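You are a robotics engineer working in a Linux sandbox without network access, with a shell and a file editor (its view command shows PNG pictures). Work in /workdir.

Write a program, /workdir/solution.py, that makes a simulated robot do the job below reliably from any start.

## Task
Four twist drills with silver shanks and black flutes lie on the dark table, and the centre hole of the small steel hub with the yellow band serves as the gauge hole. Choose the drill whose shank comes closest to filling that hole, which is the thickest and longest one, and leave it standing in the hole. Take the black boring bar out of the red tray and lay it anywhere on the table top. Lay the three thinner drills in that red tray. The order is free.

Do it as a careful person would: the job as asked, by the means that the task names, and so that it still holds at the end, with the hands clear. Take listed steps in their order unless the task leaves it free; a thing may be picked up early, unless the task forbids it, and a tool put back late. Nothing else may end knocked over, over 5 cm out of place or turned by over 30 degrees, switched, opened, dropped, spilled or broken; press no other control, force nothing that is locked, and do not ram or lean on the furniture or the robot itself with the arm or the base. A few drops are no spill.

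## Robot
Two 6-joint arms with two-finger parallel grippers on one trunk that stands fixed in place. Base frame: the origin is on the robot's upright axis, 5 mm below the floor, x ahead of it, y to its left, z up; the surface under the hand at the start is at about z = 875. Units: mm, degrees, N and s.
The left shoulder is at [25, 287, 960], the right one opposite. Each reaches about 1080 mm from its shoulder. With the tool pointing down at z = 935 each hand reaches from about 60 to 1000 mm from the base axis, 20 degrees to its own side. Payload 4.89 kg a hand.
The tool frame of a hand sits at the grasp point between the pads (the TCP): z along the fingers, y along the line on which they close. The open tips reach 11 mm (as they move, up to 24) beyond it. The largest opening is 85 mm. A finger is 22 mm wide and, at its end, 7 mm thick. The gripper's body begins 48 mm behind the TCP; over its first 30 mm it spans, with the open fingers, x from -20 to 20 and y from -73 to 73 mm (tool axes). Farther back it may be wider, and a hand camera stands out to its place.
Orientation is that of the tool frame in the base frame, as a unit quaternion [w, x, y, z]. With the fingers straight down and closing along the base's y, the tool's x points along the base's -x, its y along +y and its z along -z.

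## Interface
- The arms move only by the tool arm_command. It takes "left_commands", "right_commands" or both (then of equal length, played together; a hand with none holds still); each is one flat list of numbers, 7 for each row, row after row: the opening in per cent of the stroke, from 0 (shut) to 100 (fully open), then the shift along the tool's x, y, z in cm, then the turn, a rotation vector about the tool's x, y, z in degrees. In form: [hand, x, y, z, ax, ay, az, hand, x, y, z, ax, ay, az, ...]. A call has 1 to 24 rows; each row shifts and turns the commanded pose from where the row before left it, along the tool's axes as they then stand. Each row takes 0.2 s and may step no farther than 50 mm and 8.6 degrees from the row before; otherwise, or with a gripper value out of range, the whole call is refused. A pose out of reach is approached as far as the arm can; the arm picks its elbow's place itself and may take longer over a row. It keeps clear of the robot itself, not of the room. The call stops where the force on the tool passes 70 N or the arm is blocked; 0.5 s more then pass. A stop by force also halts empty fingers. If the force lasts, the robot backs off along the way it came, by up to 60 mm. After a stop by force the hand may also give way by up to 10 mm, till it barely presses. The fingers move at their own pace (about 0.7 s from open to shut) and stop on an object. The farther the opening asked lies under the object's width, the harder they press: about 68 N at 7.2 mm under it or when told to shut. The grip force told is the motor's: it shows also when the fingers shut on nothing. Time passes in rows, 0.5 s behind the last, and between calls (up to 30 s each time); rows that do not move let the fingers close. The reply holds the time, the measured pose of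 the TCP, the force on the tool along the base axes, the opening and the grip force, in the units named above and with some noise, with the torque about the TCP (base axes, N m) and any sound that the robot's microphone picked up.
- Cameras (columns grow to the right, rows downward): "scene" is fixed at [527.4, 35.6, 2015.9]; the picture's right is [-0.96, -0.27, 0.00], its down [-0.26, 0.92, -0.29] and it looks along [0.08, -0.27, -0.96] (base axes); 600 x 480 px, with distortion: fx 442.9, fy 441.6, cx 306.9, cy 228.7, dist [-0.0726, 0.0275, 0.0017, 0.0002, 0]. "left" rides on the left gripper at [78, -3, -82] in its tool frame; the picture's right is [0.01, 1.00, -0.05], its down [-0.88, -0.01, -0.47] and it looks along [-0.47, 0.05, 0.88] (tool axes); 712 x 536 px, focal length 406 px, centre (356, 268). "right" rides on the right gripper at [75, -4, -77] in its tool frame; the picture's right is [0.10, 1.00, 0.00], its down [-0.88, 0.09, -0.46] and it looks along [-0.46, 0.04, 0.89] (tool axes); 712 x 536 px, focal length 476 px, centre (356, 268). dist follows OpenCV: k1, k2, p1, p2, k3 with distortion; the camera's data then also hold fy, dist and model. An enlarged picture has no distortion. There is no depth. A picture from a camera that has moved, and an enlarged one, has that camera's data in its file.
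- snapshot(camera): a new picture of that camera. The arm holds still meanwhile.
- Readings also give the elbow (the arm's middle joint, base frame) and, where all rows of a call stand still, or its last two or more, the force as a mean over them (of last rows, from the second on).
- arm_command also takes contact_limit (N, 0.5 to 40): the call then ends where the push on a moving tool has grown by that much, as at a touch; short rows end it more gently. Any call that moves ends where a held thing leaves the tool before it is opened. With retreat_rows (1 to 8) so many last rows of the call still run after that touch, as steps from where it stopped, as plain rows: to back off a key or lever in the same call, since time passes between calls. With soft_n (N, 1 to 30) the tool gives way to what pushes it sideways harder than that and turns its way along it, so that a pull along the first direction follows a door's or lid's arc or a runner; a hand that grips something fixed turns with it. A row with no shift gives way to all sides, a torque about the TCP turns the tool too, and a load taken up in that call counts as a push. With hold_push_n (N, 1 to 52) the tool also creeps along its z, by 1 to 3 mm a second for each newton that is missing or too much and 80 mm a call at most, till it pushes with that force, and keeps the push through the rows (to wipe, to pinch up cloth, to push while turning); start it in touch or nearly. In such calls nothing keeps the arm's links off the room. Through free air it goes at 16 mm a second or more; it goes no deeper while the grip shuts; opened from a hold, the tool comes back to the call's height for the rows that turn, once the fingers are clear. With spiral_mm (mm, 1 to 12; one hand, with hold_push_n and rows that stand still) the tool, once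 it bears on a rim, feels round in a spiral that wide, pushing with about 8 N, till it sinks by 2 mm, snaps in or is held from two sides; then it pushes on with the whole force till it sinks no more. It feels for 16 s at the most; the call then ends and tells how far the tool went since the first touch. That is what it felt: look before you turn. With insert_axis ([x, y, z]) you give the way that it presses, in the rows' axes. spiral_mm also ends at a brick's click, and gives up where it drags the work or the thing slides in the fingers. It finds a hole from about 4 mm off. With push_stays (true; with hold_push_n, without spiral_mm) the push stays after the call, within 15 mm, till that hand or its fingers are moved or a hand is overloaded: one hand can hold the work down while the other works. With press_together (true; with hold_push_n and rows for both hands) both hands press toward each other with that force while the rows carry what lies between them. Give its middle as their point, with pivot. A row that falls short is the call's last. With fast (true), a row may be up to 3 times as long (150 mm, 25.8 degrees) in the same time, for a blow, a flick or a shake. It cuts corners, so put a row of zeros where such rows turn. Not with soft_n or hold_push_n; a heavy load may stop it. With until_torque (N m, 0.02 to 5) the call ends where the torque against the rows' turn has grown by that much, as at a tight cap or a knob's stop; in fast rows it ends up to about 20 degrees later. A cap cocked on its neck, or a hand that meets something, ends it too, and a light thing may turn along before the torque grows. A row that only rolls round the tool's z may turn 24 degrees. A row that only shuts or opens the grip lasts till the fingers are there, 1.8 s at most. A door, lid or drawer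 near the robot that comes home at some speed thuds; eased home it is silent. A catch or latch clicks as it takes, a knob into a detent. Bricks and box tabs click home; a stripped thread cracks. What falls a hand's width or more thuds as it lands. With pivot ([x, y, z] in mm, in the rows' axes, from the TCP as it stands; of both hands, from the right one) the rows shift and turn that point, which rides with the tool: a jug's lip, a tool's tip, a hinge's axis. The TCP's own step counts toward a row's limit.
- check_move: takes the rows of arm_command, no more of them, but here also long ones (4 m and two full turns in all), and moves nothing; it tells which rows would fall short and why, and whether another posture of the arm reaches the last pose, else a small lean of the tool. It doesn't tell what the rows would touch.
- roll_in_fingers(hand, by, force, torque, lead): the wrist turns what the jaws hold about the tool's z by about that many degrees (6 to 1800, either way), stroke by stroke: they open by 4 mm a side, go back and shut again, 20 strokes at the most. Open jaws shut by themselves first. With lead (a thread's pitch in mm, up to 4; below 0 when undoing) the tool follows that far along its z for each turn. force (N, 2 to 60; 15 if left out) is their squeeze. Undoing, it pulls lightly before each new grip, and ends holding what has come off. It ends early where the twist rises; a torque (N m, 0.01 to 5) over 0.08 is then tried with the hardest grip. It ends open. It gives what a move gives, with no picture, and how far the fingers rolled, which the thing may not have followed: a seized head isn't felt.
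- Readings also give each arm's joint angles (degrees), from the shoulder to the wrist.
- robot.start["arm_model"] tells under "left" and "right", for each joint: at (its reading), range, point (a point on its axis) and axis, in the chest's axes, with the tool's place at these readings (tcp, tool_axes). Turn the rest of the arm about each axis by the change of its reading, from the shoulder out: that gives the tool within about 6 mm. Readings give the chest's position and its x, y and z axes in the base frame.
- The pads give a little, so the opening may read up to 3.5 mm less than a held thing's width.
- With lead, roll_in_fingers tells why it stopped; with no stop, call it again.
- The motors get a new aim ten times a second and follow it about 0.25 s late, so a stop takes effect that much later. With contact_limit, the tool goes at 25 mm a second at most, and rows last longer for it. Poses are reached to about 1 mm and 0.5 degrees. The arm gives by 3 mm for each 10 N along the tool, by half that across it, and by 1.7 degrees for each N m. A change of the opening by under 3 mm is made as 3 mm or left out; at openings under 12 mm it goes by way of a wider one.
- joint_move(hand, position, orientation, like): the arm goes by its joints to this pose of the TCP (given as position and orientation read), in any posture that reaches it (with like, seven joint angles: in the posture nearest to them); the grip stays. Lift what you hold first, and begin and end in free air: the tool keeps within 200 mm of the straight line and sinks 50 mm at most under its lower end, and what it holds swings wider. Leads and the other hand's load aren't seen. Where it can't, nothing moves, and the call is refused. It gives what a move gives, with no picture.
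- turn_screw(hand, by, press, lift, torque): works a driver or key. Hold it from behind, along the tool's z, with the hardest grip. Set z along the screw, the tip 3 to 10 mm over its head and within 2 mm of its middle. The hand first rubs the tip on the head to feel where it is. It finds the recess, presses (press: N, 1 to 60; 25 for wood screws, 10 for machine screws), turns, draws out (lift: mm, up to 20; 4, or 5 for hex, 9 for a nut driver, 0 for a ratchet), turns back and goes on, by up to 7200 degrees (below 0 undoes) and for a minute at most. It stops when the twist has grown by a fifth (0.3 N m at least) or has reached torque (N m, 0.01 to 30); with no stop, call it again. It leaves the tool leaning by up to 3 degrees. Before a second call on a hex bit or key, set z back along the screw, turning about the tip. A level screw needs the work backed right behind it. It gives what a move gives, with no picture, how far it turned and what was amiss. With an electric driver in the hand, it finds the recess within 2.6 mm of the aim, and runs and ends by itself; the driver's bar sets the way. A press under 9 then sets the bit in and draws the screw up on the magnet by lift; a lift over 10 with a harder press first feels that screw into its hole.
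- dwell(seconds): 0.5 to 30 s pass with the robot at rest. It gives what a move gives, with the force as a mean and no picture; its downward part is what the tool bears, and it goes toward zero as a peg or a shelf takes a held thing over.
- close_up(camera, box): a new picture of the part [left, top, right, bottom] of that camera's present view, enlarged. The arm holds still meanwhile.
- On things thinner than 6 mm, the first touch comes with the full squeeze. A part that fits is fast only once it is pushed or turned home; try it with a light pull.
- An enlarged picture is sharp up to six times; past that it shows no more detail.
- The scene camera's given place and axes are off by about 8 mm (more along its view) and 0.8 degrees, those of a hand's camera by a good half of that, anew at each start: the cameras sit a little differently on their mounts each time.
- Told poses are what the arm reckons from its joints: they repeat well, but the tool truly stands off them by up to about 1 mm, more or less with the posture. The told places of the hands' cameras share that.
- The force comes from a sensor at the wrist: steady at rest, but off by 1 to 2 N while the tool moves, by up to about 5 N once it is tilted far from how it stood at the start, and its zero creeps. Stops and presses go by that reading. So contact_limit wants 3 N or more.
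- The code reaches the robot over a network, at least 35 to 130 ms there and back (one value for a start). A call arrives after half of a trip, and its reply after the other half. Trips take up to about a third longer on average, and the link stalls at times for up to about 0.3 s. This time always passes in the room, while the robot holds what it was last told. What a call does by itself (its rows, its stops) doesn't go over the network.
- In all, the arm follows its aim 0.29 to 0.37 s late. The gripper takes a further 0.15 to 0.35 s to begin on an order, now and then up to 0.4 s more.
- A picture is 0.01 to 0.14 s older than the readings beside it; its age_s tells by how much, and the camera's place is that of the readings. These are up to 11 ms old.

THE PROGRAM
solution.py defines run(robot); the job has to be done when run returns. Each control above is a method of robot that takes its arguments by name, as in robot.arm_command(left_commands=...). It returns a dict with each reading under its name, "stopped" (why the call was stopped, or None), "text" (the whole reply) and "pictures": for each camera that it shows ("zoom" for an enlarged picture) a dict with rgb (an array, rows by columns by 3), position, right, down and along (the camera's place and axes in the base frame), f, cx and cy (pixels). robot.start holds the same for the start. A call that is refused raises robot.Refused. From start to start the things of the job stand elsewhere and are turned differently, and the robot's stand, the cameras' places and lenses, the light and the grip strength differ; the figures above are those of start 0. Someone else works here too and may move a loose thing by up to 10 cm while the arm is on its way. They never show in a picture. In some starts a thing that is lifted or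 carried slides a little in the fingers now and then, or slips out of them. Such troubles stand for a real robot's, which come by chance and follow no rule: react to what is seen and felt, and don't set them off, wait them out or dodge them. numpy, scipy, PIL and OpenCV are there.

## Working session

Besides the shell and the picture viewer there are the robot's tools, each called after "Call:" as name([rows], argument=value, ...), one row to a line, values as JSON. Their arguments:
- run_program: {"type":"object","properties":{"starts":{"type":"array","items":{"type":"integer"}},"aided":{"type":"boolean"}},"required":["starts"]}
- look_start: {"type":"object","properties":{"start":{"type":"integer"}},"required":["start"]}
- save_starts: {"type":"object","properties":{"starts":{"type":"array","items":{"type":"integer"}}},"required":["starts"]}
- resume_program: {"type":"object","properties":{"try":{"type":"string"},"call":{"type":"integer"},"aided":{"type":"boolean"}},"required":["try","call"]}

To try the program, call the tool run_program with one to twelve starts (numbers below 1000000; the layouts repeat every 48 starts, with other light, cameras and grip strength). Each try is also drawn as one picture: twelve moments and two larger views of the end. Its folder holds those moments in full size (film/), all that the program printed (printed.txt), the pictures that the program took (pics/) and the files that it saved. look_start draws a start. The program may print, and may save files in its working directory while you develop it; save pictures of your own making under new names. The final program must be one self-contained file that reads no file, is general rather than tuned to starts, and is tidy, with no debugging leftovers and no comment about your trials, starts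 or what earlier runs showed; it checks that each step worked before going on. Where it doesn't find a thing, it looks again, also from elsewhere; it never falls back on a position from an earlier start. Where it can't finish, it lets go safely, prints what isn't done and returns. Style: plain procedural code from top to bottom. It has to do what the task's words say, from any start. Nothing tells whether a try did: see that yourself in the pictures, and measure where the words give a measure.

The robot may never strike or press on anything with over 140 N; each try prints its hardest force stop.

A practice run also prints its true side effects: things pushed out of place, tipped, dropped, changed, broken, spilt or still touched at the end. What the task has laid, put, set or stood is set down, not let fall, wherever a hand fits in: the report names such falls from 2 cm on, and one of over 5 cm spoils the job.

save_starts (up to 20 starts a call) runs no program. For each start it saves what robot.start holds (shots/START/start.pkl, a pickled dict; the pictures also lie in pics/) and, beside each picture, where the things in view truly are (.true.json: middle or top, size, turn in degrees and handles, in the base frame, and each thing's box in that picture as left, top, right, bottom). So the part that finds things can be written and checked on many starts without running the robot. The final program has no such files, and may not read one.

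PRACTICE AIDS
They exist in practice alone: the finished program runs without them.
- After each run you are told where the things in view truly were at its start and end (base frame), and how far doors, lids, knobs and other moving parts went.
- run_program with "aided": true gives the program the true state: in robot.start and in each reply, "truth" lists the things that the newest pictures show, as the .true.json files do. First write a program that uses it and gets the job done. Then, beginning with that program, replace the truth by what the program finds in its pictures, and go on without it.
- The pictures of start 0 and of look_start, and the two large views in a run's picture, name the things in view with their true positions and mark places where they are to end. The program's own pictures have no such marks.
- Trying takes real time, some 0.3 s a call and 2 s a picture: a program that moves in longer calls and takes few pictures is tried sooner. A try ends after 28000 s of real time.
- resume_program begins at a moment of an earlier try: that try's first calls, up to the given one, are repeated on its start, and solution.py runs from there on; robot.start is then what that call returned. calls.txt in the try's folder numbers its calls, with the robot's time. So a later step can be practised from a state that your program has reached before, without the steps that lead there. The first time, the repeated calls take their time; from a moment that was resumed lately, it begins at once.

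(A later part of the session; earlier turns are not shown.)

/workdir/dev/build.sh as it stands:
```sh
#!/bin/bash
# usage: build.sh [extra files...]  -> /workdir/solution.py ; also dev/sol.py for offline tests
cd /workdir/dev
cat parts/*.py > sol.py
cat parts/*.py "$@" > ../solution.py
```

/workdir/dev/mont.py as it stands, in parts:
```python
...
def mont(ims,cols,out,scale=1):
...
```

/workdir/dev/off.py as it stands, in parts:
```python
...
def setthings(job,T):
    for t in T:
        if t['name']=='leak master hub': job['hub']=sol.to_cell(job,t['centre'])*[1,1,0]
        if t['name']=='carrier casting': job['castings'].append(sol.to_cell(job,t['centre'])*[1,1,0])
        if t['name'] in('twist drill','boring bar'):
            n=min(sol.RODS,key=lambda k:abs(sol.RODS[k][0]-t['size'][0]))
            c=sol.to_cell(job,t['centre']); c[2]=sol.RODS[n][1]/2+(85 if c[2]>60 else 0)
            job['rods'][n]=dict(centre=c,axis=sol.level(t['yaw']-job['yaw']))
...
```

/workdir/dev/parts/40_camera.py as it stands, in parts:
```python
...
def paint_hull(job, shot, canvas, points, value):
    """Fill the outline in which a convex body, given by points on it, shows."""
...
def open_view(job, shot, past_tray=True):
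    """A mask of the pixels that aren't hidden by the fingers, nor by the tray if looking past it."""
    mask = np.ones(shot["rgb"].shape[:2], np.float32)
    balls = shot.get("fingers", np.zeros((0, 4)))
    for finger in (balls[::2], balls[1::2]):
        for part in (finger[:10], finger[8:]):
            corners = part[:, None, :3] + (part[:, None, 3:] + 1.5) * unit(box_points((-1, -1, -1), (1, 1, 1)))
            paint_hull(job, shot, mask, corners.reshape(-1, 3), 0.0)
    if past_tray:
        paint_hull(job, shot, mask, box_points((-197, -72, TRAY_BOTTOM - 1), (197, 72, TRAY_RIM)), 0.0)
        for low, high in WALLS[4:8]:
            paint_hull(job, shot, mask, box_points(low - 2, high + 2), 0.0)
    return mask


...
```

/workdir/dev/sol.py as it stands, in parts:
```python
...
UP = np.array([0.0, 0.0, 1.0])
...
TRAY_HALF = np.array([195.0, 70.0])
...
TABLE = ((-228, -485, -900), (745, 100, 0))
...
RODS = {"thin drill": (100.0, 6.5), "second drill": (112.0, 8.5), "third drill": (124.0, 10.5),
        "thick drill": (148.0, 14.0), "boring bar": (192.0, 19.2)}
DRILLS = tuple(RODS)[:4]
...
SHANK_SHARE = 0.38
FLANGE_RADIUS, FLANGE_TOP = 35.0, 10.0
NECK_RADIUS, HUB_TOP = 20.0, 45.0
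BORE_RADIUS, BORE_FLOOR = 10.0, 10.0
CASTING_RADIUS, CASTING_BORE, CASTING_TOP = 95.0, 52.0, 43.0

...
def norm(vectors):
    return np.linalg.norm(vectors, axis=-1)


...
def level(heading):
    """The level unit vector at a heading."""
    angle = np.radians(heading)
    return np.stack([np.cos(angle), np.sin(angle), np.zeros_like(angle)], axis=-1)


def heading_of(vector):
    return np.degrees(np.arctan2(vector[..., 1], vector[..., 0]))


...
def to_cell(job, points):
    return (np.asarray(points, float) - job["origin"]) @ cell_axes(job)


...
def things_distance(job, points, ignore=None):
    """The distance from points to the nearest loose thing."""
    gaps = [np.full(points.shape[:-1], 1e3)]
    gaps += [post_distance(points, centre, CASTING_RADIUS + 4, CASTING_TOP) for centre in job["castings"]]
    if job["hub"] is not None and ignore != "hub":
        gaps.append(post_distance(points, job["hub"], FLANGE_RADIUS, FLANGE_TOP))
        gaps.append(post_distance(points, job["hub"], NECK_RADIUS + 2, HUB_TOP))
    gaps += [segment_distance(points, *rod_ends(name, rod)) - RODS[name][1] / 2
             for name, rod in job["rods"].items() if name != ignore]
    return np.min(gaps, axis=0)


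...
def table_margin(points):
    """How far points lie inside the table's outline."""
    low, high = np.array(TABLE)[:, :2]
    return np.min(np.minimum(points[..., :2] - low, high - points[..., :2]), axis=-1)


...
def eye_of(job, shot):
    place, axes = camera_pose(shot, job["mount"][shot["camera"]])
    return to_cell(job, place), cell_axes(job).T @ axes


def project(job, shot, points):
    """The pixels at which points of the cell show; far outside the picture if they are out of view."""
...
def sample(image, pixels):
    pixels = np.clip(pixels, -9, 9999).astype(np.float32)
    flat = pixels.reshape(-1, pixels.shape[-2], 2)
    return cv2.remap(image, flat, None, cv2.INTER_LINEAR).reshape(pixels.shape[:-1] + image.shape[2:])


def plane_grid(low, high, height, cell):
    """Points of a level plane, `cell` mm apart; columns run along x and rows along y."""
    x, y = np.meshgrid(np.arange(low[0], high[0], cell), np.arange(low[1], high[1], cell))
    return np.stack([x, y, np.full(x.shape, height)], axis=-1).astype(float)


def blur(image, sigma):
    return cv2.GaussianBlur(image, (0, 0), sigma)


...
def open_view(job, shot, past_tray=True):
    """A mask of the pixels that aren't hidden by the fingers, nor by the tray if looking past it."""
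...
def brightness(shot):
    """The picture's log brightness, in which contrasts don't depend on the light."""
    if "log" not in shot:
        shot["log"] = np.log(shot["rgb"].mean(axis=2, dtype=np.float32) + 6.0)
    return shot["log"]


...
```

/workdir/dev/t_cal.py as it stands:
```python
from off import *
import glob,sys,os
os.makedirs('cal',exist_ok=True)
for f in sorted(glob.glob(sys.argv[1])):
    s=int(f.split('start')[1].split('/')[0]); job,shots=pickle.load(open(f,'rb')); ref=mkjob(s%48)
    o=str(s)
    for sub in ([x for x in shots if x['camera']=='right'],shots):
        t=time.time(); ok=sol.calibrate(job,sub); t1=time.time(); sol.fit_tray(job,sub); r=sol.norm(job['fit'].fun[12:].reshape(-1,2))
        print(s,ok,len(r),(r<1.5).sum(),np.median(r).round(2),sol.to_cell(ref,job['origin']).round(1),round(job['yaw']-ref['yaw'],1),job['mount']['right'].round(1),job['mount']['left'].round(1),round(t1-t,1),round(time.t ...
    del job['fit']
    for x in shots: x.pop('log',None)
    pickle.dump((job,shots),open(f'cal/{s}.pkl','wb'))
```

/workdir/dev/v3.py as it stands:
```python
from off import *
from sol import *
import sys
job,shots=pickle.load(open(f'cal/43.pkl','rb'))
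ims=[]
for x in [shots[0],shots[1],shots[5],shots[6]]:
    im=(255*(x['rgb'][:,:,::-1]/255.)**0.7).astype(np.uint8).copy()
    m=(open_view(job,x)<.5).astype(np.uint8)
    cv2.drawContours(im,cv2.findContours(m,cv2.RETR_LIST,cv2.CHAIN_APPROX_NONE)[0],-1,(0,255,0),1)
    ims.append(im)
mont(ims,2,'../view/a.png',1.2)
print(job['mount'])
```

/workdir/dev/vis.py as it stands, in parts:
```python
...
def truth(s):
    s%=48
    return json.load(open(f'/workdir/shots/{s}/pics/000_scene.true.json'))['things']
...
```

View /workdir/view/a.png

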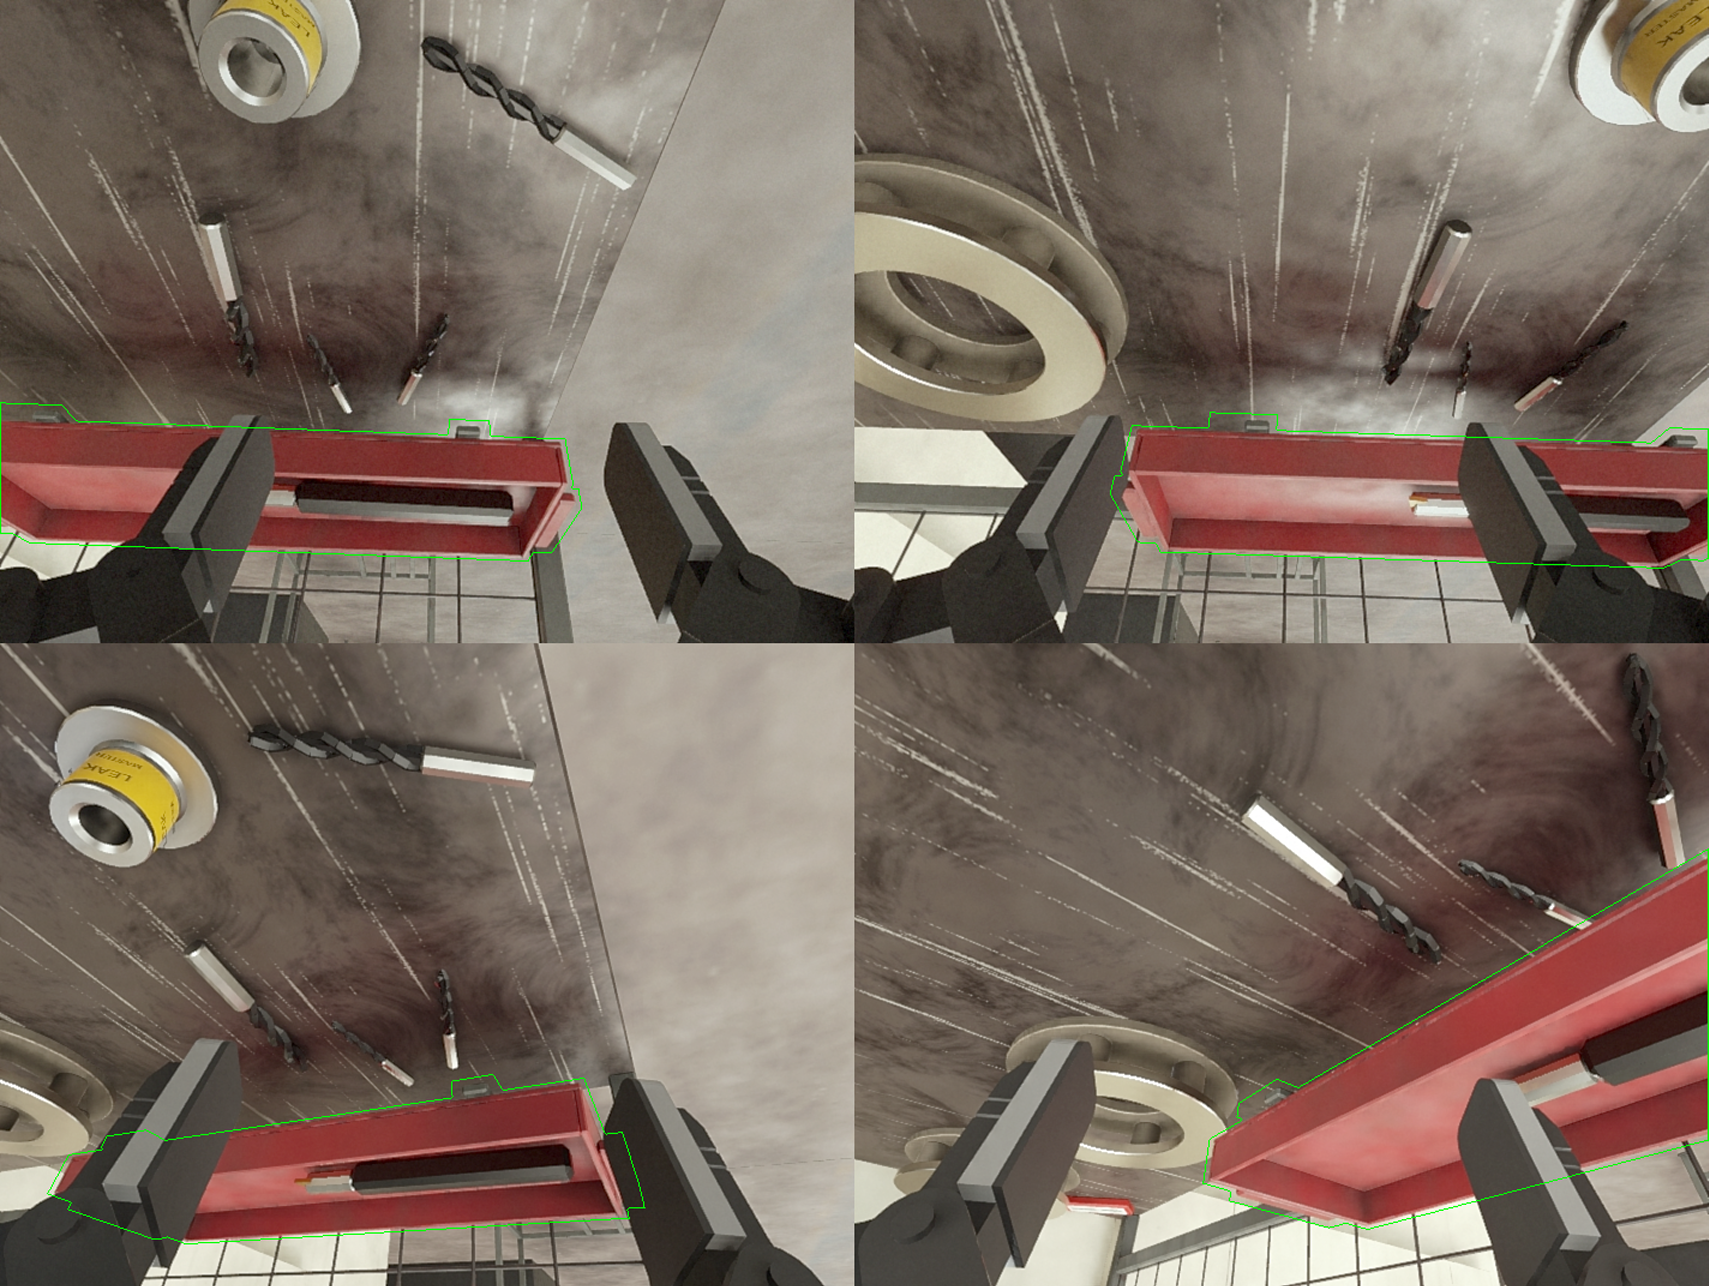

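```bash
cd /workdir/dev; python3 - <<'E'
p='parts/40_camera.py'; s=open(p).read()
s=s.replace("paint_hull(job, shot, mask, corners.reshape(-1, 3), 0.0)","paint_hull(job, shot, mask, to_cell(job, corners.reshape(-1, 3)), 0.0)")
open(p,'w').write(s)
E
./build.sh collect1.py; python3 v3.py; cp ../view/a.png ../view/b.png; python3 t_cal.py '../runs/00[78]_*/survey.pkl'
```

```text
{'left': array([-2.33, -8.05,  3.27, -0.21,  0.19, -0.11]), 'right': array([-1.35,  1.49, -7.48, -0.46,  0.23, -0.06]), 'scene': array([0., 0., 0., 0., 0., 0.])}
13 True 280 269 0.32 [-0.2  2.4 -1.1] -0.1 [-3.   3.8  5.8  0.6 -0.2 -0.1] [ 0.  0.  0.  0. -0.  0.] 1.1 1.7
13 True 1475 1265 0.73 [-0.2  1.2 -1.1] 0.4 [-3.3  3.2  4.9  0.6 -0.3 -0.2] [-1.7  1.2 -4.3  0.1 -0.1 -0.2] 4.6 3.4
3 True 421 386 0.53 [-0.1  0.4  0.8] -0.1 [-2.1 -1.2 -7.6  0.4 -0.5 -0.1] [-0.  0.  0.  0.  0. -0.] 1.2 1.9
3 True 1795 1606 0.71 [0.5 0.4 0.2] -0.1 [-2.2 -2.  -7.1  0.3 -0.5 -0.1] [ 0.5 -3.5  2.2  0.   0.   0.3] 4.2 3.5
33 True 254 234 0.3 [-0.2  1.  -0.1] -0.0 [ 4.1 -4.2  6.2  0.4  0.2 -0.1] [-0.  0.  0. -0.  0. -0.] 1.1 1.7
33 True 1558 1415 0.37 [0.4 0.7 0.6] -0.1 [ 3.5 -3.7  5.7  0.4  0.3 -0.1] [-1.1 -1.1 -0.  -0.1  0.4  0.1] 3.6 3.5
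43 True 330 306 0.5 [-2.8 -0.1 -1.3] 0.1 [-0.7 -0.9 -6.2 -0.5  0.2 -0. ] [ 0.  0. -0. -0.  0.  0.] 1.2 1.7
43 True 1615 1458 0.63 [-1.1 -1.   1.8] 0.1 [-1.3  1.6 -7.4 -0.5  0.2 -0.1] [-2.4 -8.   3.2 -0.2  0.2 -0.1] 4.2 3.6
109 True 316 279 0.47 [ 0.3  1.2 -0.8] -0.2 [ 0.7 -1.   3.9  0.1 -0.2 -0.6] [ 0.  0.  0.  0. -0.  0.] 1.4 2.0
109 True 1845 1645 0.44 [ 0.3  0.7 -0.8] -0.0 [ 0.7 -0.8  3.8  0.1 -0.2 -0.6] [-0.8  3.1  0.6  0.3  0.5 -0.2] 4.8 3.9
12 True 440 400 0.25 [-0.1  0.1  0.4] -0.0 [ 0.8 -1.4 -4.7  0.1 -0.2  0.7] [ 0.  0.  0. -0. -0.  0.] 1.3 1.9
12 True 2167 1949 0.35 [-0.4 -0.1  0.4] -0.1 [ 0.8 -1.5 -4.7  0.1 -0.2  0.7] [-7.9 -0.8  0.5  0.6  0.3 -0. ] 5.1 3.9
139 True 293 260 0.31 [ 1.2 -0.1 -0.7] -0.1 [ 0.4  0.4  5.9  0.2 -0.  -0.3] [ 0.  0.  0.  0. -0. -0.] 1.1 1.6
139 True 2257 1947 0.5 [ 0.6 -0.1  0.6] 0.0 [ 0.2  1.8  4.9  0.3 -0.  -0.3] [ 1.   0.1 11.3 -0.4  0.2  0. ] 4.7 3.3
14 True 452 397 0.31 [ 1.2 -0.3  0. ] -0.2 [-1.5  3.7  1.9  0.3 -0.1 -0.3] [-0.  0.  0.  0. -0.  0.] 1.2 1.6
14 True 2683 2401 0.53 [ 0.9 -0.6  0.6] -0.2 [-1.7  3.9  1.3  0.3 -0.2 -0.3] [-2.2 -0.7 -4.9  0.  -0.1  0.4] 4.6 3.4
18 True 472 437 0.3 [1.3 0.2 0.9] -0.2 [ 5.2 -0.9  0.7  0.1  0.2 -0. ] [0. 0. 0. 0. 0. 0.] 1.2 1.7
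18 True 2141 2003 0.31 [0.7 0.2 1. ] -0.2 [ 5.2 -0.9  0.7  0.1  0.2 -0. ] [ 2.5  2.   3.   0.2  0.3 -0.4] 4.3 3.7
22 True 491 448 0.28 [0.7 0.1 0.3] -0.2 [ 0.4 -5.2 -4.2  0.2  0.1 -0.1] [ 0.  0.  0. -0.  0.  0.] 1.3 1.8
22 True 1948 1757 0.46 [1.3 0.1 0.4] -0.2 [ 0.7 -5.2 -4.3  0.2  0.1 -0.1] [ 1.5  0.9 -5.8  0.1  0.3  0.4] 5.2 3.6
27 True 306 275 0.43 [1.2 1.2 0.7] -0.0 [ 2.7  2.   0.4 -0.3 -0.1  0.5] [-0.  0. -0. -0. -0. -0.] 1.1 1.7
27 True 1816 1641 0.39 [1.5 0.9 1.1] -0.0 [ 2.9  2.1  0.2 -0.3 -0.1  0.5] [ 0.6 -0.1 -0.4  0.   0.2  0.2] 4.0 3.4
29 True 440 392 0.3 [-0.1  0.3 -0.7] -0.2 [ 5.8 -0.5  5.4 -0.3 -0.4 -0.1] [ 0. -0.  0. -0.  0.  0.] 1.3 1.7
29 True 2071 1861 0.56 [-0.4  0.6 -0.1] -0.2 [ 5.7  0.3  5.1 -0.2 -0.4 -0.1] [ 3.7 -0.7 -3.5  0.2 -0.2  0.3] 4.4 3.4
42 True 447 420 0.28 [0.5 1.9 0.5] -0.2 [-2.5 -1.1  5.7  0.1 -0.1  0.4] [-0. -0. -0.  0.  0.  0.] 1.2 1.7
42 True 441 409 0.28 [0.5 1.9 0.5] -0.1 [-2.6 -1.1  5.7  0.1 -0.1  0.4] [-0.  0.  0.  0.  0.  0.] 1.1 1.7
46 True 466 421 0.54 [-0.3  0.6 -0.8] -0.1 [ 5.5  3.6 -1.4 -0.2 -0.   0.4] [ 0.  0.  0. -0.  0. -0.] 1.3 1.7
46 True 2055 1771 0.7 [ 1.1  0.6 -0.2] -0.0 [ 5.1  4.  -1.8 -0.2 -0.   0.4] [ 0.4 -0.1 -1.4  0.3 -0.1 -0.4] 4.6 3.4
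```

View /workdir/view/b.png

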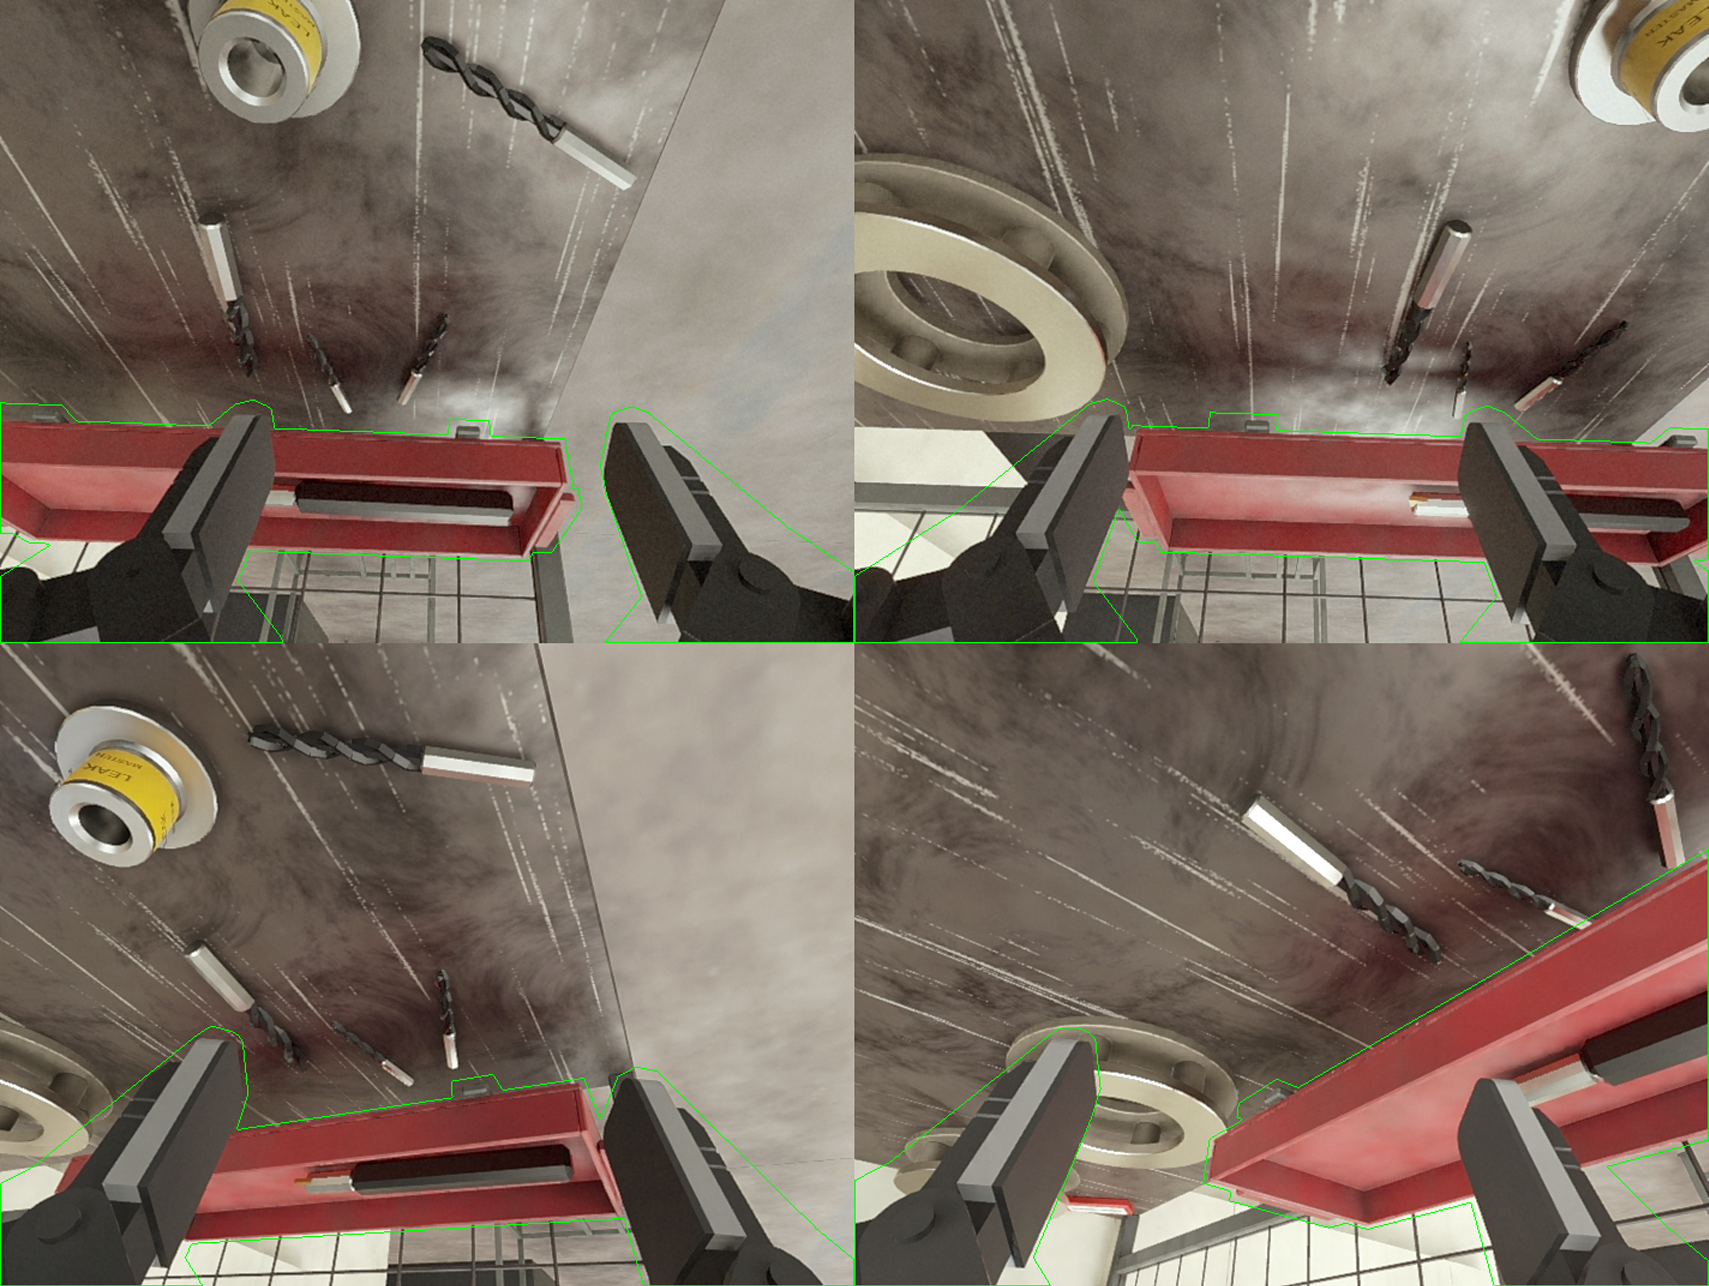

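```bash
cd /workdir/dev; python3 - <<'E'
from off import *
import collections
d=collections.defaultdict(set)
for s in range(48):
    for t in truth(s): d[t['name']].add(tuple(t.get('size',())))
for k,v in d.items(): print(k,sorted(v)[:30])
print(truth(43))
E
ls ../runs/008_start12; cat ../runs/008_start12/calls.txt | head -8
```

```text
boring bar [(185.0, 19.0, 19.0), (186.0, 19.0, 19.0), (188.0, 19.0, 19.0), (189.0, 19.0, 19.0), (190.0, 19.0, 19.0), (191.0, 19.0, 19.0), (192.0, 19.0, 19.0), (193.0, 19.0, 19.0), (194.0, 19.0, 19.0), (195.0, 19.0, 19.0), (195.0, 20.0, 20.0), (196.0, 20.0, 20.0), (197.0, 20.0, 20.0), (198.0, 20.0, 20.0), (199.0, 20.0, 20.0), (200.0, 20.0, 20.0)]
bay 7 table [(380.0, 920.0)]
twist drill [(100.0, 8.0, 7.0), (112.0, 10.0, 9.0), (124.0, 13.0, 11.0), (148.0, 17.0, 15.0)]
red tool tray [(374.0, 124.0), (414.0, 140.0, 28.0)]
hub bore [(20.0, 20.0)]
leak master hub [(70.0, 70.0, 45.0)]
carrier casting [(172.0, 172.0, 39.0), (173.0, 173.0, 39.0), (174.0, 174.0, 39.0), (175.0, 175.0, 40.0), (176.0, 176.0, 40.0), (179.0, 179.0, 40.0), (179.0, 179.0, 41.0), (181.0, 181.0, 41.0), (184.0, 184.0, 41.0), (184.0, 184.0, 42.0), (186.0, 186.0, 42.0), (188.0, 188.0, 42.0), (188.0, 188.0, 43.0), (189.0, 189.0, 43.0), (190.0, 190.0, 43.0), (193.0, 193.0, 44.0), (194.0, 194.0, 44.0), (196.0, 196.0, 44.0), (197.0, 197.0, 45.0), (198.0, 198.0, 45.0), (199.0, 199.0, 45.0), (201.0, 201.0, 45.0)]
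job card [(190.0, 240.0, 1.0)]
mill 6 main switch [()]
[{'name': 'boring bar', 'centre': [681.0, -312.0, 968.0], 'size': [190.0, 19.0, 19.0], 'yaw': -89.0, 'tilt': 0, 'foot_top_z': [958.0, 977.0], 'box': [318, 100, 412, 159]}, {'name': 'bay 7 table', 'top': [428.0, -669.0, 874.0], 'size': [380.0, 920.0], 'yaw': -177.0}, {'name': 'twist drill', 'centre': [441.0, -246.0, 879.0], 'size': [124.0, 13.0, 11.0], 'yaw': -117.0, 'tilt': 0, 'foot_top_z': [873.0, 884.0], 'box': [251, 203, 288, 258]}, {'name': 'red tool tray', 'top': [685.0, -392.0, 958.0], 'size': [374.0, 124.0], 'yaw': -87.0}, {'name': 'twist drill', 'centre': [638.0, -287.0, 878.0], 'size': [112.0, 10.0, 9.0], 'yaw': 166.0, 'tilt': 0, 'foot_top_z': [873.0, 883.0], 'box': [318, 156, 339, 176]}, {'name': 'twist drill', 'centre': [664.0, -358.0, 877.0], 'size': [100.0, 8.0, 7.0], 'yaw': -166.0, 'tilt': 0, 'foot_top_z': [873.0, 881.0], 'box': [369, 174, 375, 187]}, {'name': 'twist drill', 'centre': [587.0, -417.0, 881.0], 'size': [148.0, 17.0, 15.0], 'yaw': -2.0, 'tilt': 0, 'foot_top_z': [873.0, 888.0], 'box': [361, 186, 400, 243]}, {'name': 'hub bore', 'top': [415.0, -362.0, 883.0], 'size': [20.0, 20.0], 'yaw': 164.0}, {'name': 'leak master hub', 'centre': [415.0, -362.0, 896.0], 'size': [70.0, 70.0, 45.0], 'yaw': 141.0, 'tilt': 0, 'foot_top_z': [873.0, 918.0], 'box': [297, 254, 333, 290]}, {'name': 'red tool tray', 'centre': [685.0, -392.0, 968.0], 'size': [414.0, 140.0, 28.0], 'yaw': -87.0, 'tilt': 0, 'foot_top_z': [954.0, 982.0], 'box': [292, 68, 518, 230]}, {'name': 'carrier casting', 'centre': [599.0, -711.0, 896.0], 'size': [196.0, 196.0, 44.0], 'yaw': -46.0, 'tilt': 0, 'foot_top_z': [873.0, 918.0], 'box': [468, 228, 579, 334]}]
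calls.txt
film
film.png
pics
printed.txt
solution.py
survey.pkl
1 2.5 s arm_command
2 2.6 s snapshot
3 5.2 s arm_command
4 5.3 s snapshot
5 9.2 s arm_command
6 9.2 s snapshot
7 11.7 s arm_command
8 11.7 s snapshot
```

```bash
cd /workdir/dev; python3 - <<'E'
p='parts/10_head.py'; s=open(p).read()
s=s.replace("CASTING_RADIUS, CASTING_BORE, CASTING_TOP = 95.0, 52.0, 43.0","CASTING_RADIUS, CASTING_BORE, CASTING_TOP = 101.0, 55.3, 45.6  # the largest; they vary")
open(p,'w').write(s)
p='parts/20_geometry.py'; s=open(p).read()
s=s.replace("CASTING_RADIUS + 4, CASTING_TOP","CASTING_RADIUS, CASTING_TOP")
open(p,'w').write(s)
E
cat > parts/50_find.py <<'E'
# ---------------------------------------------------------------- finding the loose things

def view_weight(job, shot, grid, mask):
    """How finely a picture shows each point of a plane, as pixels to the square mm."""
    ray = eye_of(job, shot)[0] - grid
    fineness = np.clip(shot["f"] ** 2 * ray[..., 2] / norm(ray) ** 3, 0.0, 4.0)
    return (fineness * (sample(mask, project(job, shot, grid)) > 0.99)).astype(np.float32)


def ring_scores(job, shots, low, high, cell, height, radii):
    """For each radius, a map of how well the edges at a height run along a circle round each point."""
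    grid = plane_grid(low, high, height, cell)
    edges, weights = 0.0, 0.1
    for shot in shots:
        top = blur(sample(brightness(shot), project(job, shot, grid)), 0.8)
        dy, dx = np.gradient(top)
        weight = cv2.erode(view_weight(job, shot, grid, open_view(job, shot)), np.ones((5, 5), np.uint8))
        edges = edges + weight * np.stack([dx * dx - dy * dy, 2 * dx * dy]) / (dx * dx + dy * dy + 0.05 ** 2)
        weights = weights + weight
    scores = []
    for radius in radii:
        reach = cell * (radius // cell + 3)
        near = plane_grid((-reach, -reach), (reach + 0.1, reach + 0.1), 0.0, cell)
        ring = np.exp(-((norm(near) - radius) / cell) ** 2)
        twice = level(2 * heading_of(near)) * (ring / ring.sum())[..., None]
        scores.append(sum(cv2.filter2D(edges[k] / weights, -1, twice[..., k], borderType=cv2.BORDER_CONSTANT)
                          for k in (0, 1)))
    return scores


def peak(score, low, cell):
    """A map's highest value and the point of the table at which it lies."""
    _, best, _, spot = cv2.minMaxLoc(score)
    return best, np.append(np.add(low[:2], np.multiply(spot, cell)), 0.0)


def find_castings(job, shots):
    low, high, cell = (-240, -560), (760, 100), 3.0
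    score = np.max([np.mean(ring_scores(job, shots, low, high, cell, size * CASTING_TOP,
                                        (size * CASTING_RADIUS, size * CASTING_BORE)), axis=0)
                    for size in np.linspace(0.86, 1.0, 5)], axis=0)
    found = []
    for _ in range(3):
        best, centre = peak(score, low, cell)
        found.append((best, centre))
        score[norm(plane_grid(low, high, 0.0, cell) - centre) < 1.5 * CASTING_RADIUS] = 0.0
    return found


def find_hub(job, shots):
    """The middle of the hub's foot, or None if it isn't to be seen."""
    low, high = np.array(TABLE)[:, :2] + ((-20, -20), (-200, -20))
    for cell in (2.0, 0.5):
        flange, = ring_scores(job, shots, low, high, cell, FLANGE_TOP, (FLANGE_RADIUS,))
        neck, bore = ring_scores(job, shots, low, high, cell, HUB_TOP, (NECK_RADIUS, BORE_RADIUS + 1.0))
        score = (flange + neck + bore) / 3
        best, centre = peak(score, low, cell)
        if cell == 2.0:  #DEV
            score[norm(plane_grid(low, high, 0.0, cell) - centre) < 40] = 0.0; dbg = best, score.max()  #DEV
        low, high = centre - 45.0, centre + 45.0
    return best, centre, dbg


E
./build.sh collect1.py
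cat > t_round.py <<'E'
from off import *
from sol import *
import glob
for f in sorted(glob.glob('cal/*.pkl')):
    s=int(f[4:-4]); job,shots=pickle.load(open(f,'rb')); ref=dict(job,castings=[],rods={},hub=None); setthings(ref,truth(s))
    t=time.time(); C=find_castings(job,shots); t1=time.time(); H=find_hub(job,shots)
    print(s,[(round(b,2),c[:2].round(),round(min([norm(c-r) for r in ref['castings']]+[999]))) for b,c in C],round(t1-t,1))
    print('   hub',round(H[0],2),np.round(H[2],2),None if ref['hub'] is None else (H[1]-ref['hub'])[:2].round(1),round(time.time()-t1,1))
E
python3 t_round.py
```

```text
109 [(0.59, array([ 324., -296.]), 999), (0.12, array([ 168., -407.]), 999), (0.11, array([-135., -344.]), 999)] 0.8
   hub 0.5 [0.66 0.21] [-0.9 -1.6] 0.6
12 [(0.58, array([ 324., -110.]), 999), (0.13, array([ 117., -236.]), 999), (0.13, array([-117., -146.]), 999)] 0.6
   hub 0.58 [0.67 0.18] [-0.1 -0.7] 0.5
13 [(0.55, array([ 327., -305.]), 999), (0.12, array([-189., -428.]), 999), (0.12, array([-108.,   -2.]), 999)] 0.5
   hub 0.48 [0.63 0.16] [-0.5 -1.7] 0.3
139 [(0.45, array([ 312., -101.]), 2), (0.15, array([ -54., -560.]), 588), (0.13, array([ 255., -275.]), 184)] 0.6
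   hub 0.55 [0.65 0.17] [-0.7 -0.8] 0.5
14 [(0.5, array([ 348., -191.]), 3), (0.15, array([606., -98.]), 272), (0.13, array([ 264., -371.]), 199)] 0.6
   hub 0.49 [0.58 0.18] [-0.8 -0.3] 0.5
18 [(0.32, array([ 384., -122.]), 999), (0.13, array([-165., -224.]), 999), (0.12, array([   3., -371.]), 999)] 0.7
   hub 0.56 [0.64 0.19] [-0.8 -0.6] 0.5
22 [(0.39, array([ 366., -176.]), 999), (0.15, array([ -90., -164.]), 999), (0.13, array([ 150., -131.]), 999)] 0.6
   hub 0.55 [0.62 0.21] [-0.2 -1. ] 0.5
27 [(0.26, array([ 387., -272.]), 999), (0.14, array([   0., -383.]), 999), (0.14, array([ 261., -374.]), 999)] 0.7
   hub 0.53 [0.63 0.14] [-1.2  0.1] 0.5
29 [(0.31, array([ 423., -341.]), 999), (0.14, array([-132., -335.]), 999), (0.13, array([252., -35.]), 999)] 0.6
   hub 0.53 [0.59 0.18] None 0.5
3 [(0.33, array([ 399., -341.]), 999), (0.13, array([  90., -359.]), 999), (0.11, array([ -75., -158.]), 999)] 0.5
   hub 0.52 [0.64 0.17] [0.5 1.3] 0.3
33 [(0.51, array([ 327., -218.]), 999), (0.16, array([-132., -347.]), 999), (0.13, array([ 264., -401.]), 999)] 0.5
   hub 0.49 [0.56 0.19] [-1.5 -0.4] 0.3
42 [(0.56, array([ 273., -215.]), 999), (0.15, array([ -99., -422.]), 999), (0.15, array([ 213., -440.]), 999)] 0.3
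   hub 0.45 [0.6 0.2] [-0.3 -0.3] 0.2
43 [(0.52, array([ 309., -101.]), 7), (0.15, array([ -45., -554.]), 579), (0.12, array([ 261., -365.]), 270)] 0.6
   hub 0.47 [0.6  0.15] [-1.5  0.3] 0.5
46 [(0.5, array([ 357., -230.]), 1), (0.15, array([ -57., -140.]), 423), (0.14, array([ 261., -377.]), 174)] 0.7
   hub 0.49 [0.6  0.28] [-0.4 -0.7] 0.5
```

```bash
cd /workdir/dev; python3 - <<'E'
p='parts/50_find.py'; s=open(p).read()
a=s.index("    found = []\n    for _ in range(3):"); b=s.index("def find_hub")
s=s[:a]+'''    found = []
    while score.max() > 0.21:
        found.append(peak(score, low, cell)[1])
        score[norm(plane_grid(low, high, 0.0, cell) - found[-1]) < 1.6 * CASTING_RADIUS] = 0.0
    return found


def find_hub(job, shots):
    """The middle of the hub's foot, or None if it isn't to be seen."""
    low, high = WORK_AREA
    for cell, needed in ((2.0, 0.38), (0.5, 0.25)):
        flange, = ring_scores(job, shots, low, high, cell, FLANGE_TOP, (FLANGE_RADIUS,))
        neck, bore = ring_scores(job, shots, low, high, cell, HUB_TOP, (NECK_RADIUS, BORE_RADIUS + 1.0))
        best, centre = peak((flange + neck + bore) / 3, low, cell)
        if best < needed:
            return None
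        low, high = centre - 45.0, centre + 45.0
    return centre


def post_points(centre, radius, top):
    rim = centre + radius * level(np.arange(0.0, 360.0, 15.0))
    return np.vstack([rim, rim + top * UP])


def rod_view(job, shot, floor):
    """A mask of the pixels that can show a rod on the table (floor 0) or in the tray."""
    mask = open_view(job, shot, past_tray=floor == 0.0)
    if floor == 0.0:
        posts = [(centre, CASTING_RADIUS - 8, CASTING_TOP) for centre in job["castings"]]
        if job["hub"] is not None:
            posts += [(job["hub"], FLANGE_RADIUS + 1, FLANGE_TOP), (job["hub"], NECK_RADIUS + 2, HUB_TOP)]
        for post in posts:
            paint_hull(job, shot, mask, post_points(*post), 0.0)
    return mask


def contrast_maps(job, shots, grid, cell, floor):
    """Top views of where the pictures are darker, and where brighter, than the surface round about."""
    on_surface = table_margin(grid) > -3.0 if floor == 0.0 else np.all(abs(grid[..., :2]) < TRAY_HALF - 3, axis=-1)
    maps, weights = 0.0, 0.02
    for shot in shots:
        weight = view_weight(job, shot, grid, rod_view(job, shot, floor)) * on_surface
        seen = (weight > 0).astype(np.float32)
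        contrasts = []
        for colour in cv2.split(sample(shot["rgb"], project(job, shot, grid)))[:2]:
            log = np.log(colour + np.float32(6.0))
            fill = blur(log * seen, 15 / cell) / (blur(seen, 15 / cell) + 1e-9)
            levels = np.clip(45 * np.where(weight > 0, log, fill), 0, 255).astype(np.uint8)
            contrasts.append(log - cv2.medianBlur(levels, 2 * int(28 / cell) + 1) / np.float32(45))
        maps = maps + weight * np.clip([-contrasts[0] / 0.6, contrasts[1] / 0.5], 0.0, 1.0)
        weights = weights + weight
    return maps / weights


E
open(p,'w').write(s)
p='parts/10_head.py'; s=open(p).read()
s=s.replace("SURFACES = ","WORK_AREA = np.array([(-250.0, -505.0), (440.0, 80.0)])\nSURFACES = ")
s=s.replace("    ((600, -600, 0), (2000","    ((440, -485, 0), (745, 100, 46)),                  # the table's far end, kept for castings\n    ((600, -600, 0), (2000")
open(p,'w').write(s)
E
./build.sh collect1.py
cat > v2.py <<'E'
from off import *
from sol import *
import sys
ims=[]
for s in sys.argv[1:]:
    job,shots=pickle.load(open(f'cal/{s}.pkl','rb'))
    job['castings']=find_castings(job,shots); job['hub']=find_hub(job,shots)
    ref=dict(job,castings=[],rods={},hub=None); setthings(ref,truth(int(s)))
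    for n in DRILLS:
        if n not in ref['rods']: ims.append(np.zeros((10,10,3),np.uint8)); continue
        r=ref['rods'][n]; g=plane_grid((-100,-25),(100,25),0.,.5)
        G=r['centre']+g[...,:1]*r['axis']+g[...,1:2]*np.cross(UP,r['axis'])
        m=contrast_maps(job,shots,G,.5,0.)
        im=(np.dstack([m[0],m[1],m[0]])*255).astype(np.uint8).copy()
        L,D=RODS[n]; cv2.rectangle(im,(int(200-L),int(50-D-12)),(int(200+L),int(50+D+12)),(0,200,255),1); x=int(200-L+2*L*SHANK_SHARE); cv2.line(im,(x,0),(x,25),(0,200,255))
        ims.append(im)
mont(ims,4,'../view/a.png',1.1)
E
python3 v2.py 33 43 12 14 18 42 3 13 22 27 29 46 139
```

```text
  File "<stdin>", line 3
    s=s[:a]+'''    found = []
            ^
SyntaxError: unterminated triple-quoted string literal (detected at line 57)
bash: syntax error near unexpected token `p,'w''
bash: `open(p,'w').write(s)'
```

View /workdir/view/a.png

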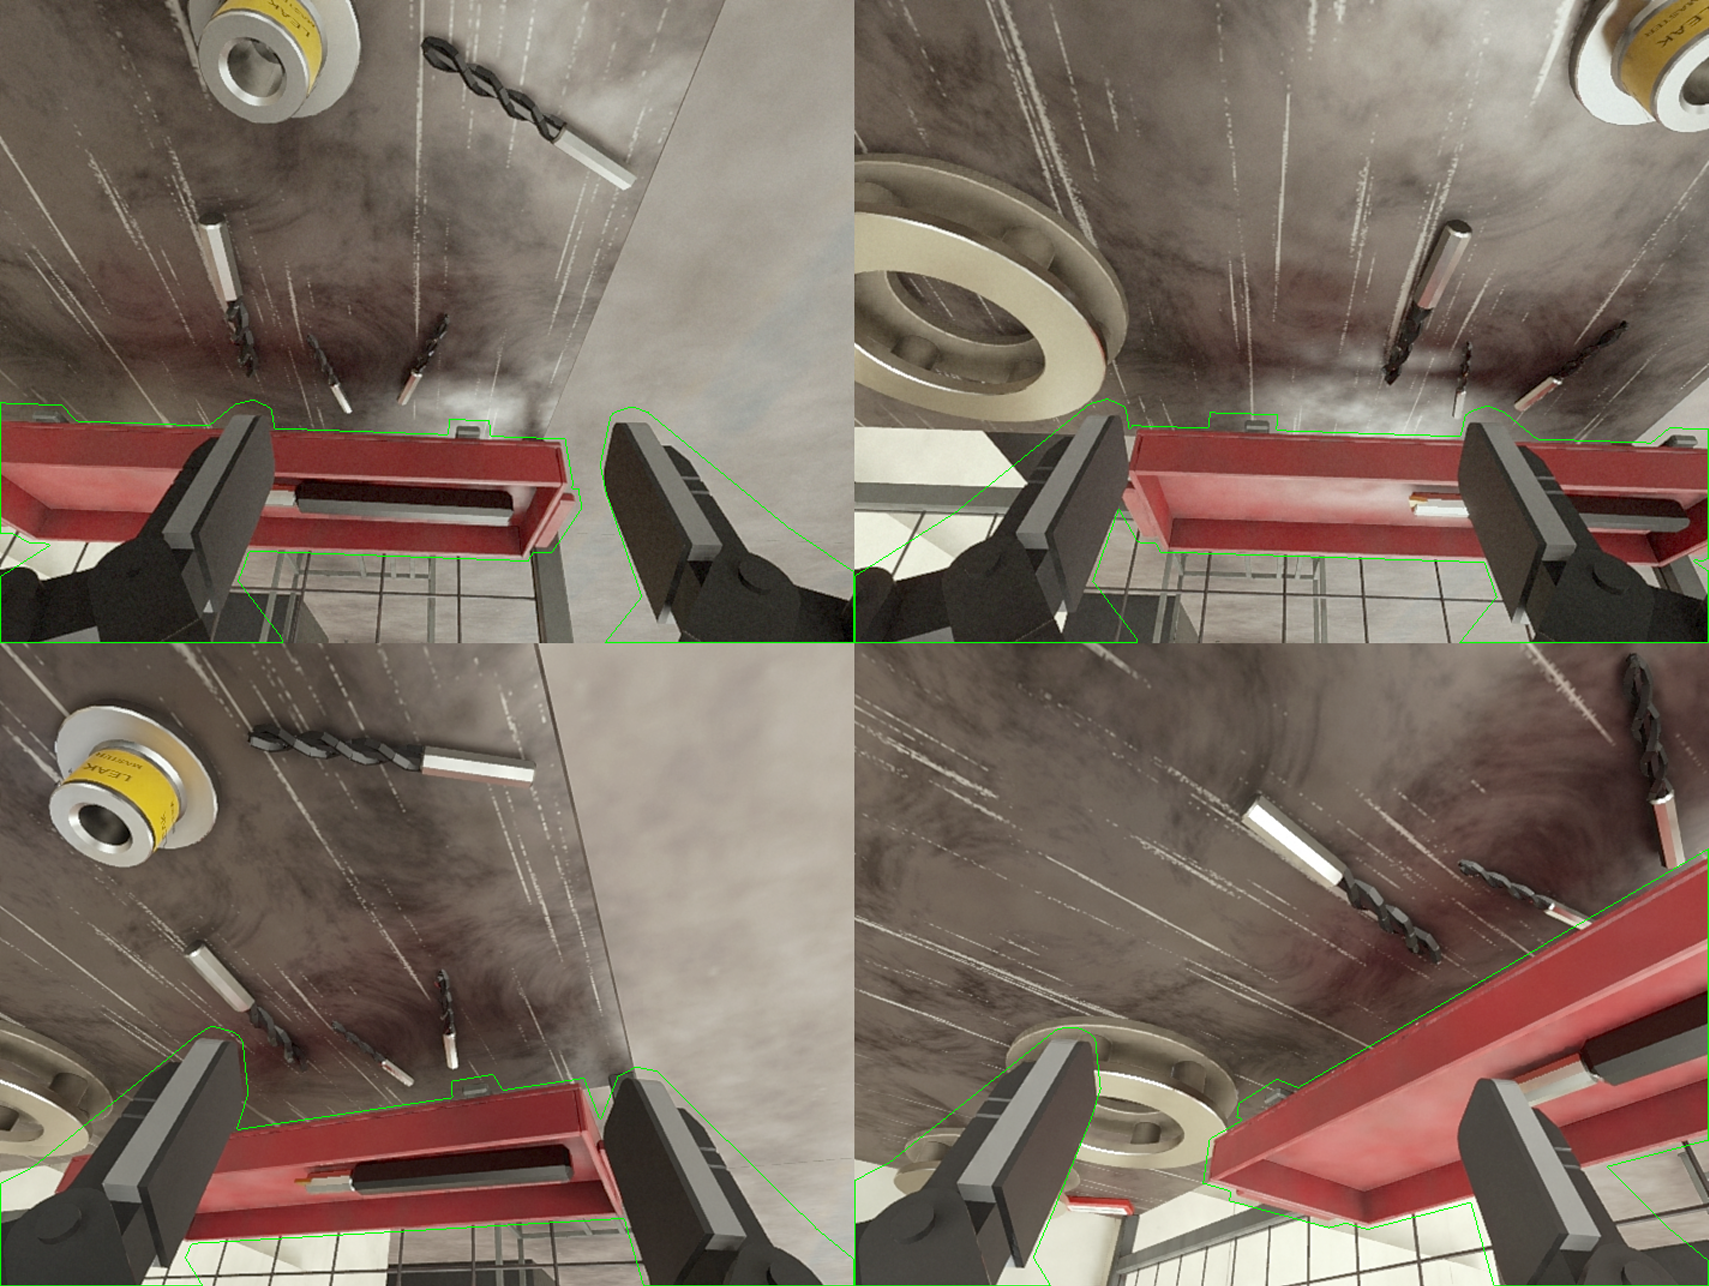

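```bash
cd /workdir/dev; python3 - <<'EOF'
p='parts/50_find.py'; s=open(p).read()
a=s.index("    found = []\n    for _ in range(3):")
open(p,'w').write(s[:a])
p='parts/10_head.py'; s=open(p).read()
s=s.replace("SURFACES = ","WORK_AREA = np.array([(-250.0, -505.0), (440.0, 80.0)])\nSURFACES = ")
s=s.replace("    ((600, -600, 0), (2000","    ((440, -485, 0), (745, 100, 46)),                  # the table's far end, kept for castings\n    ((600, -600, 0), (2000")
open(p,'w').write(s)
EOF
cat >> parts/50_find.py <<'EOF'
    found = []
    while score.max() > 0.21:
        found.append(peak(score, low, cell)[1])
        score[norm(plane_grid(low, high, 0.0, cell) - found[-1]) < 1.6 * CASTING_RADIUS] = 0.0
    return found


def find_hub(job, shots):
    """The middle of the hub's foot, or None if it isn't to be seen."""
    low, high = WORK_AREA
    for cell, needed in ((2.0, 0.38), (0.5, 0.25)):
        flange, = ring_scores(job, shots, low, high, cell, FLANGE_TOP, (FLANGE_RADIUS,))
        neck, bore = ring_scores(job, shots, low, high, cell, HUB_TOP, (NECK_RADIUS, BORE_RADIUS + 1.0))
        best, centre = peak((flange + neck + bore) / 3, low, cell)
        if best < needed:
            return None
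        low, high = centre - 45.0, centre + 45.0
    return centre


def post_points(centre, radius, top):
    rim = centre + radius * level(np.arange(0.0, 360.0, 15.0))
    return np.vstack([rim, rim + top * UP])


def rod_view(job, shot, floor):
    """A mask of the pixels that can show a rod on the table (floor 0) or in the tray."""
    mask = open_view(job, shot, past_tray=floor == 0.0)
    if floor == 0.0:
        posts = [(centre, CASTING_RADIUS - 8, CASTING_TOP) for centre in job["castings"]]
        if job["hub"] is not None:
            posts += [(job["hub"], FLANGE_RADIUS + 1, FLANGE_TOP), (job["hub"], NECK_RADIUS + 2, HUB_TOP)]
        for post in posts:
            paint_hull(job, shot, mask, post_points(*post), 0.0)
    return mask


def contrast_maps(job, shots, grid, cell, floor):
    """Top views of where the pictures are darker, and where brighter, than the surface round about."""
    on_surface = table_margin(grid) > -3.0 if floor == 0.0 else np.all(abs(grid[..., :2]) < TRAY_HALF - 3, axis=-1)
    maps, weights = 0.0, 0.02
    for shot in shots:
        weight = view_weight(job, shot, grid, rod_view(job, shot, floor)) * on_surface
        seen = (weight > 0).astype(np.float32)
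        contrasts = []
        for colour in cv2.split(sample(shot["rgb"], project(job, shot, grid)))[:2]:
            log = np.log(colour + np.float32(6.0))
            fill = blur(log * seen, 15 / cell) / (blur(seen, 15 / cell) + 1e-9)
            levels = np.clip(45 * np.where(weight > 0, log, fill), 0, 255).astype(np.uint8)
            contrasts.append(log - cv2.medianBlur(levels, 2 * int(28 / cell) + 1) / np.float32(45))
        maps = maps + weight * np.clip([-contrasts[0] / 0.6, contrasts[1] / 0.5], 0.0, 1.0)
        weights = weights + weight
    return maps / weights


EOF
./build.sh collect1.py
cat > v2.py <<'EOF'
from off import *
from sol import *
import sys
ims=[]
for s in sys.argv[1:]:
    job,shots=pickle.load(open(f'cal/{s}.pkl','rb'))
    job['castings']=find_castings(job,shots); job['hub']=find_hub(job,shots)
    ref=dict(job,castings=[],rods={},hub=None); setthings(ref,truth(int(s)))
    for n in DRILLS:
        if n not in ref['rods']: ims.append(np.zeros((10,10,3),np.uint8)); continue
        r=ref['rods'][n]; g=plane_grid((-100,-25),(100,25),0.,.5)
        G=r['centre']+g[...,:1]*r['axis']+g[...,1:2]*np.cross(UP,r['axis'])
        m=contrast_maps(job,shots,G,.5,0.)
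        im=(np.dstack([m[0],m[1],m[0]])*255).astype(np.uint8).copy()
        L,D=RODS[n]; cv2.rectangle(im,(int(200-L),int(50-D-12)),(int(200+L),int(50+D+12)),(0,200,255),1); x=int(200-L+2*L*SHANK_SHARE); cv2.line(im,(x,0),(x,25),(0,200,255))
        ims.append(im)
mont(ims,4,'../view/a.png',1.0)
EOF
python3 v2.py 33 43 12 14 18 42 3 13 22 27 29 46
```

```text
(no output)
```

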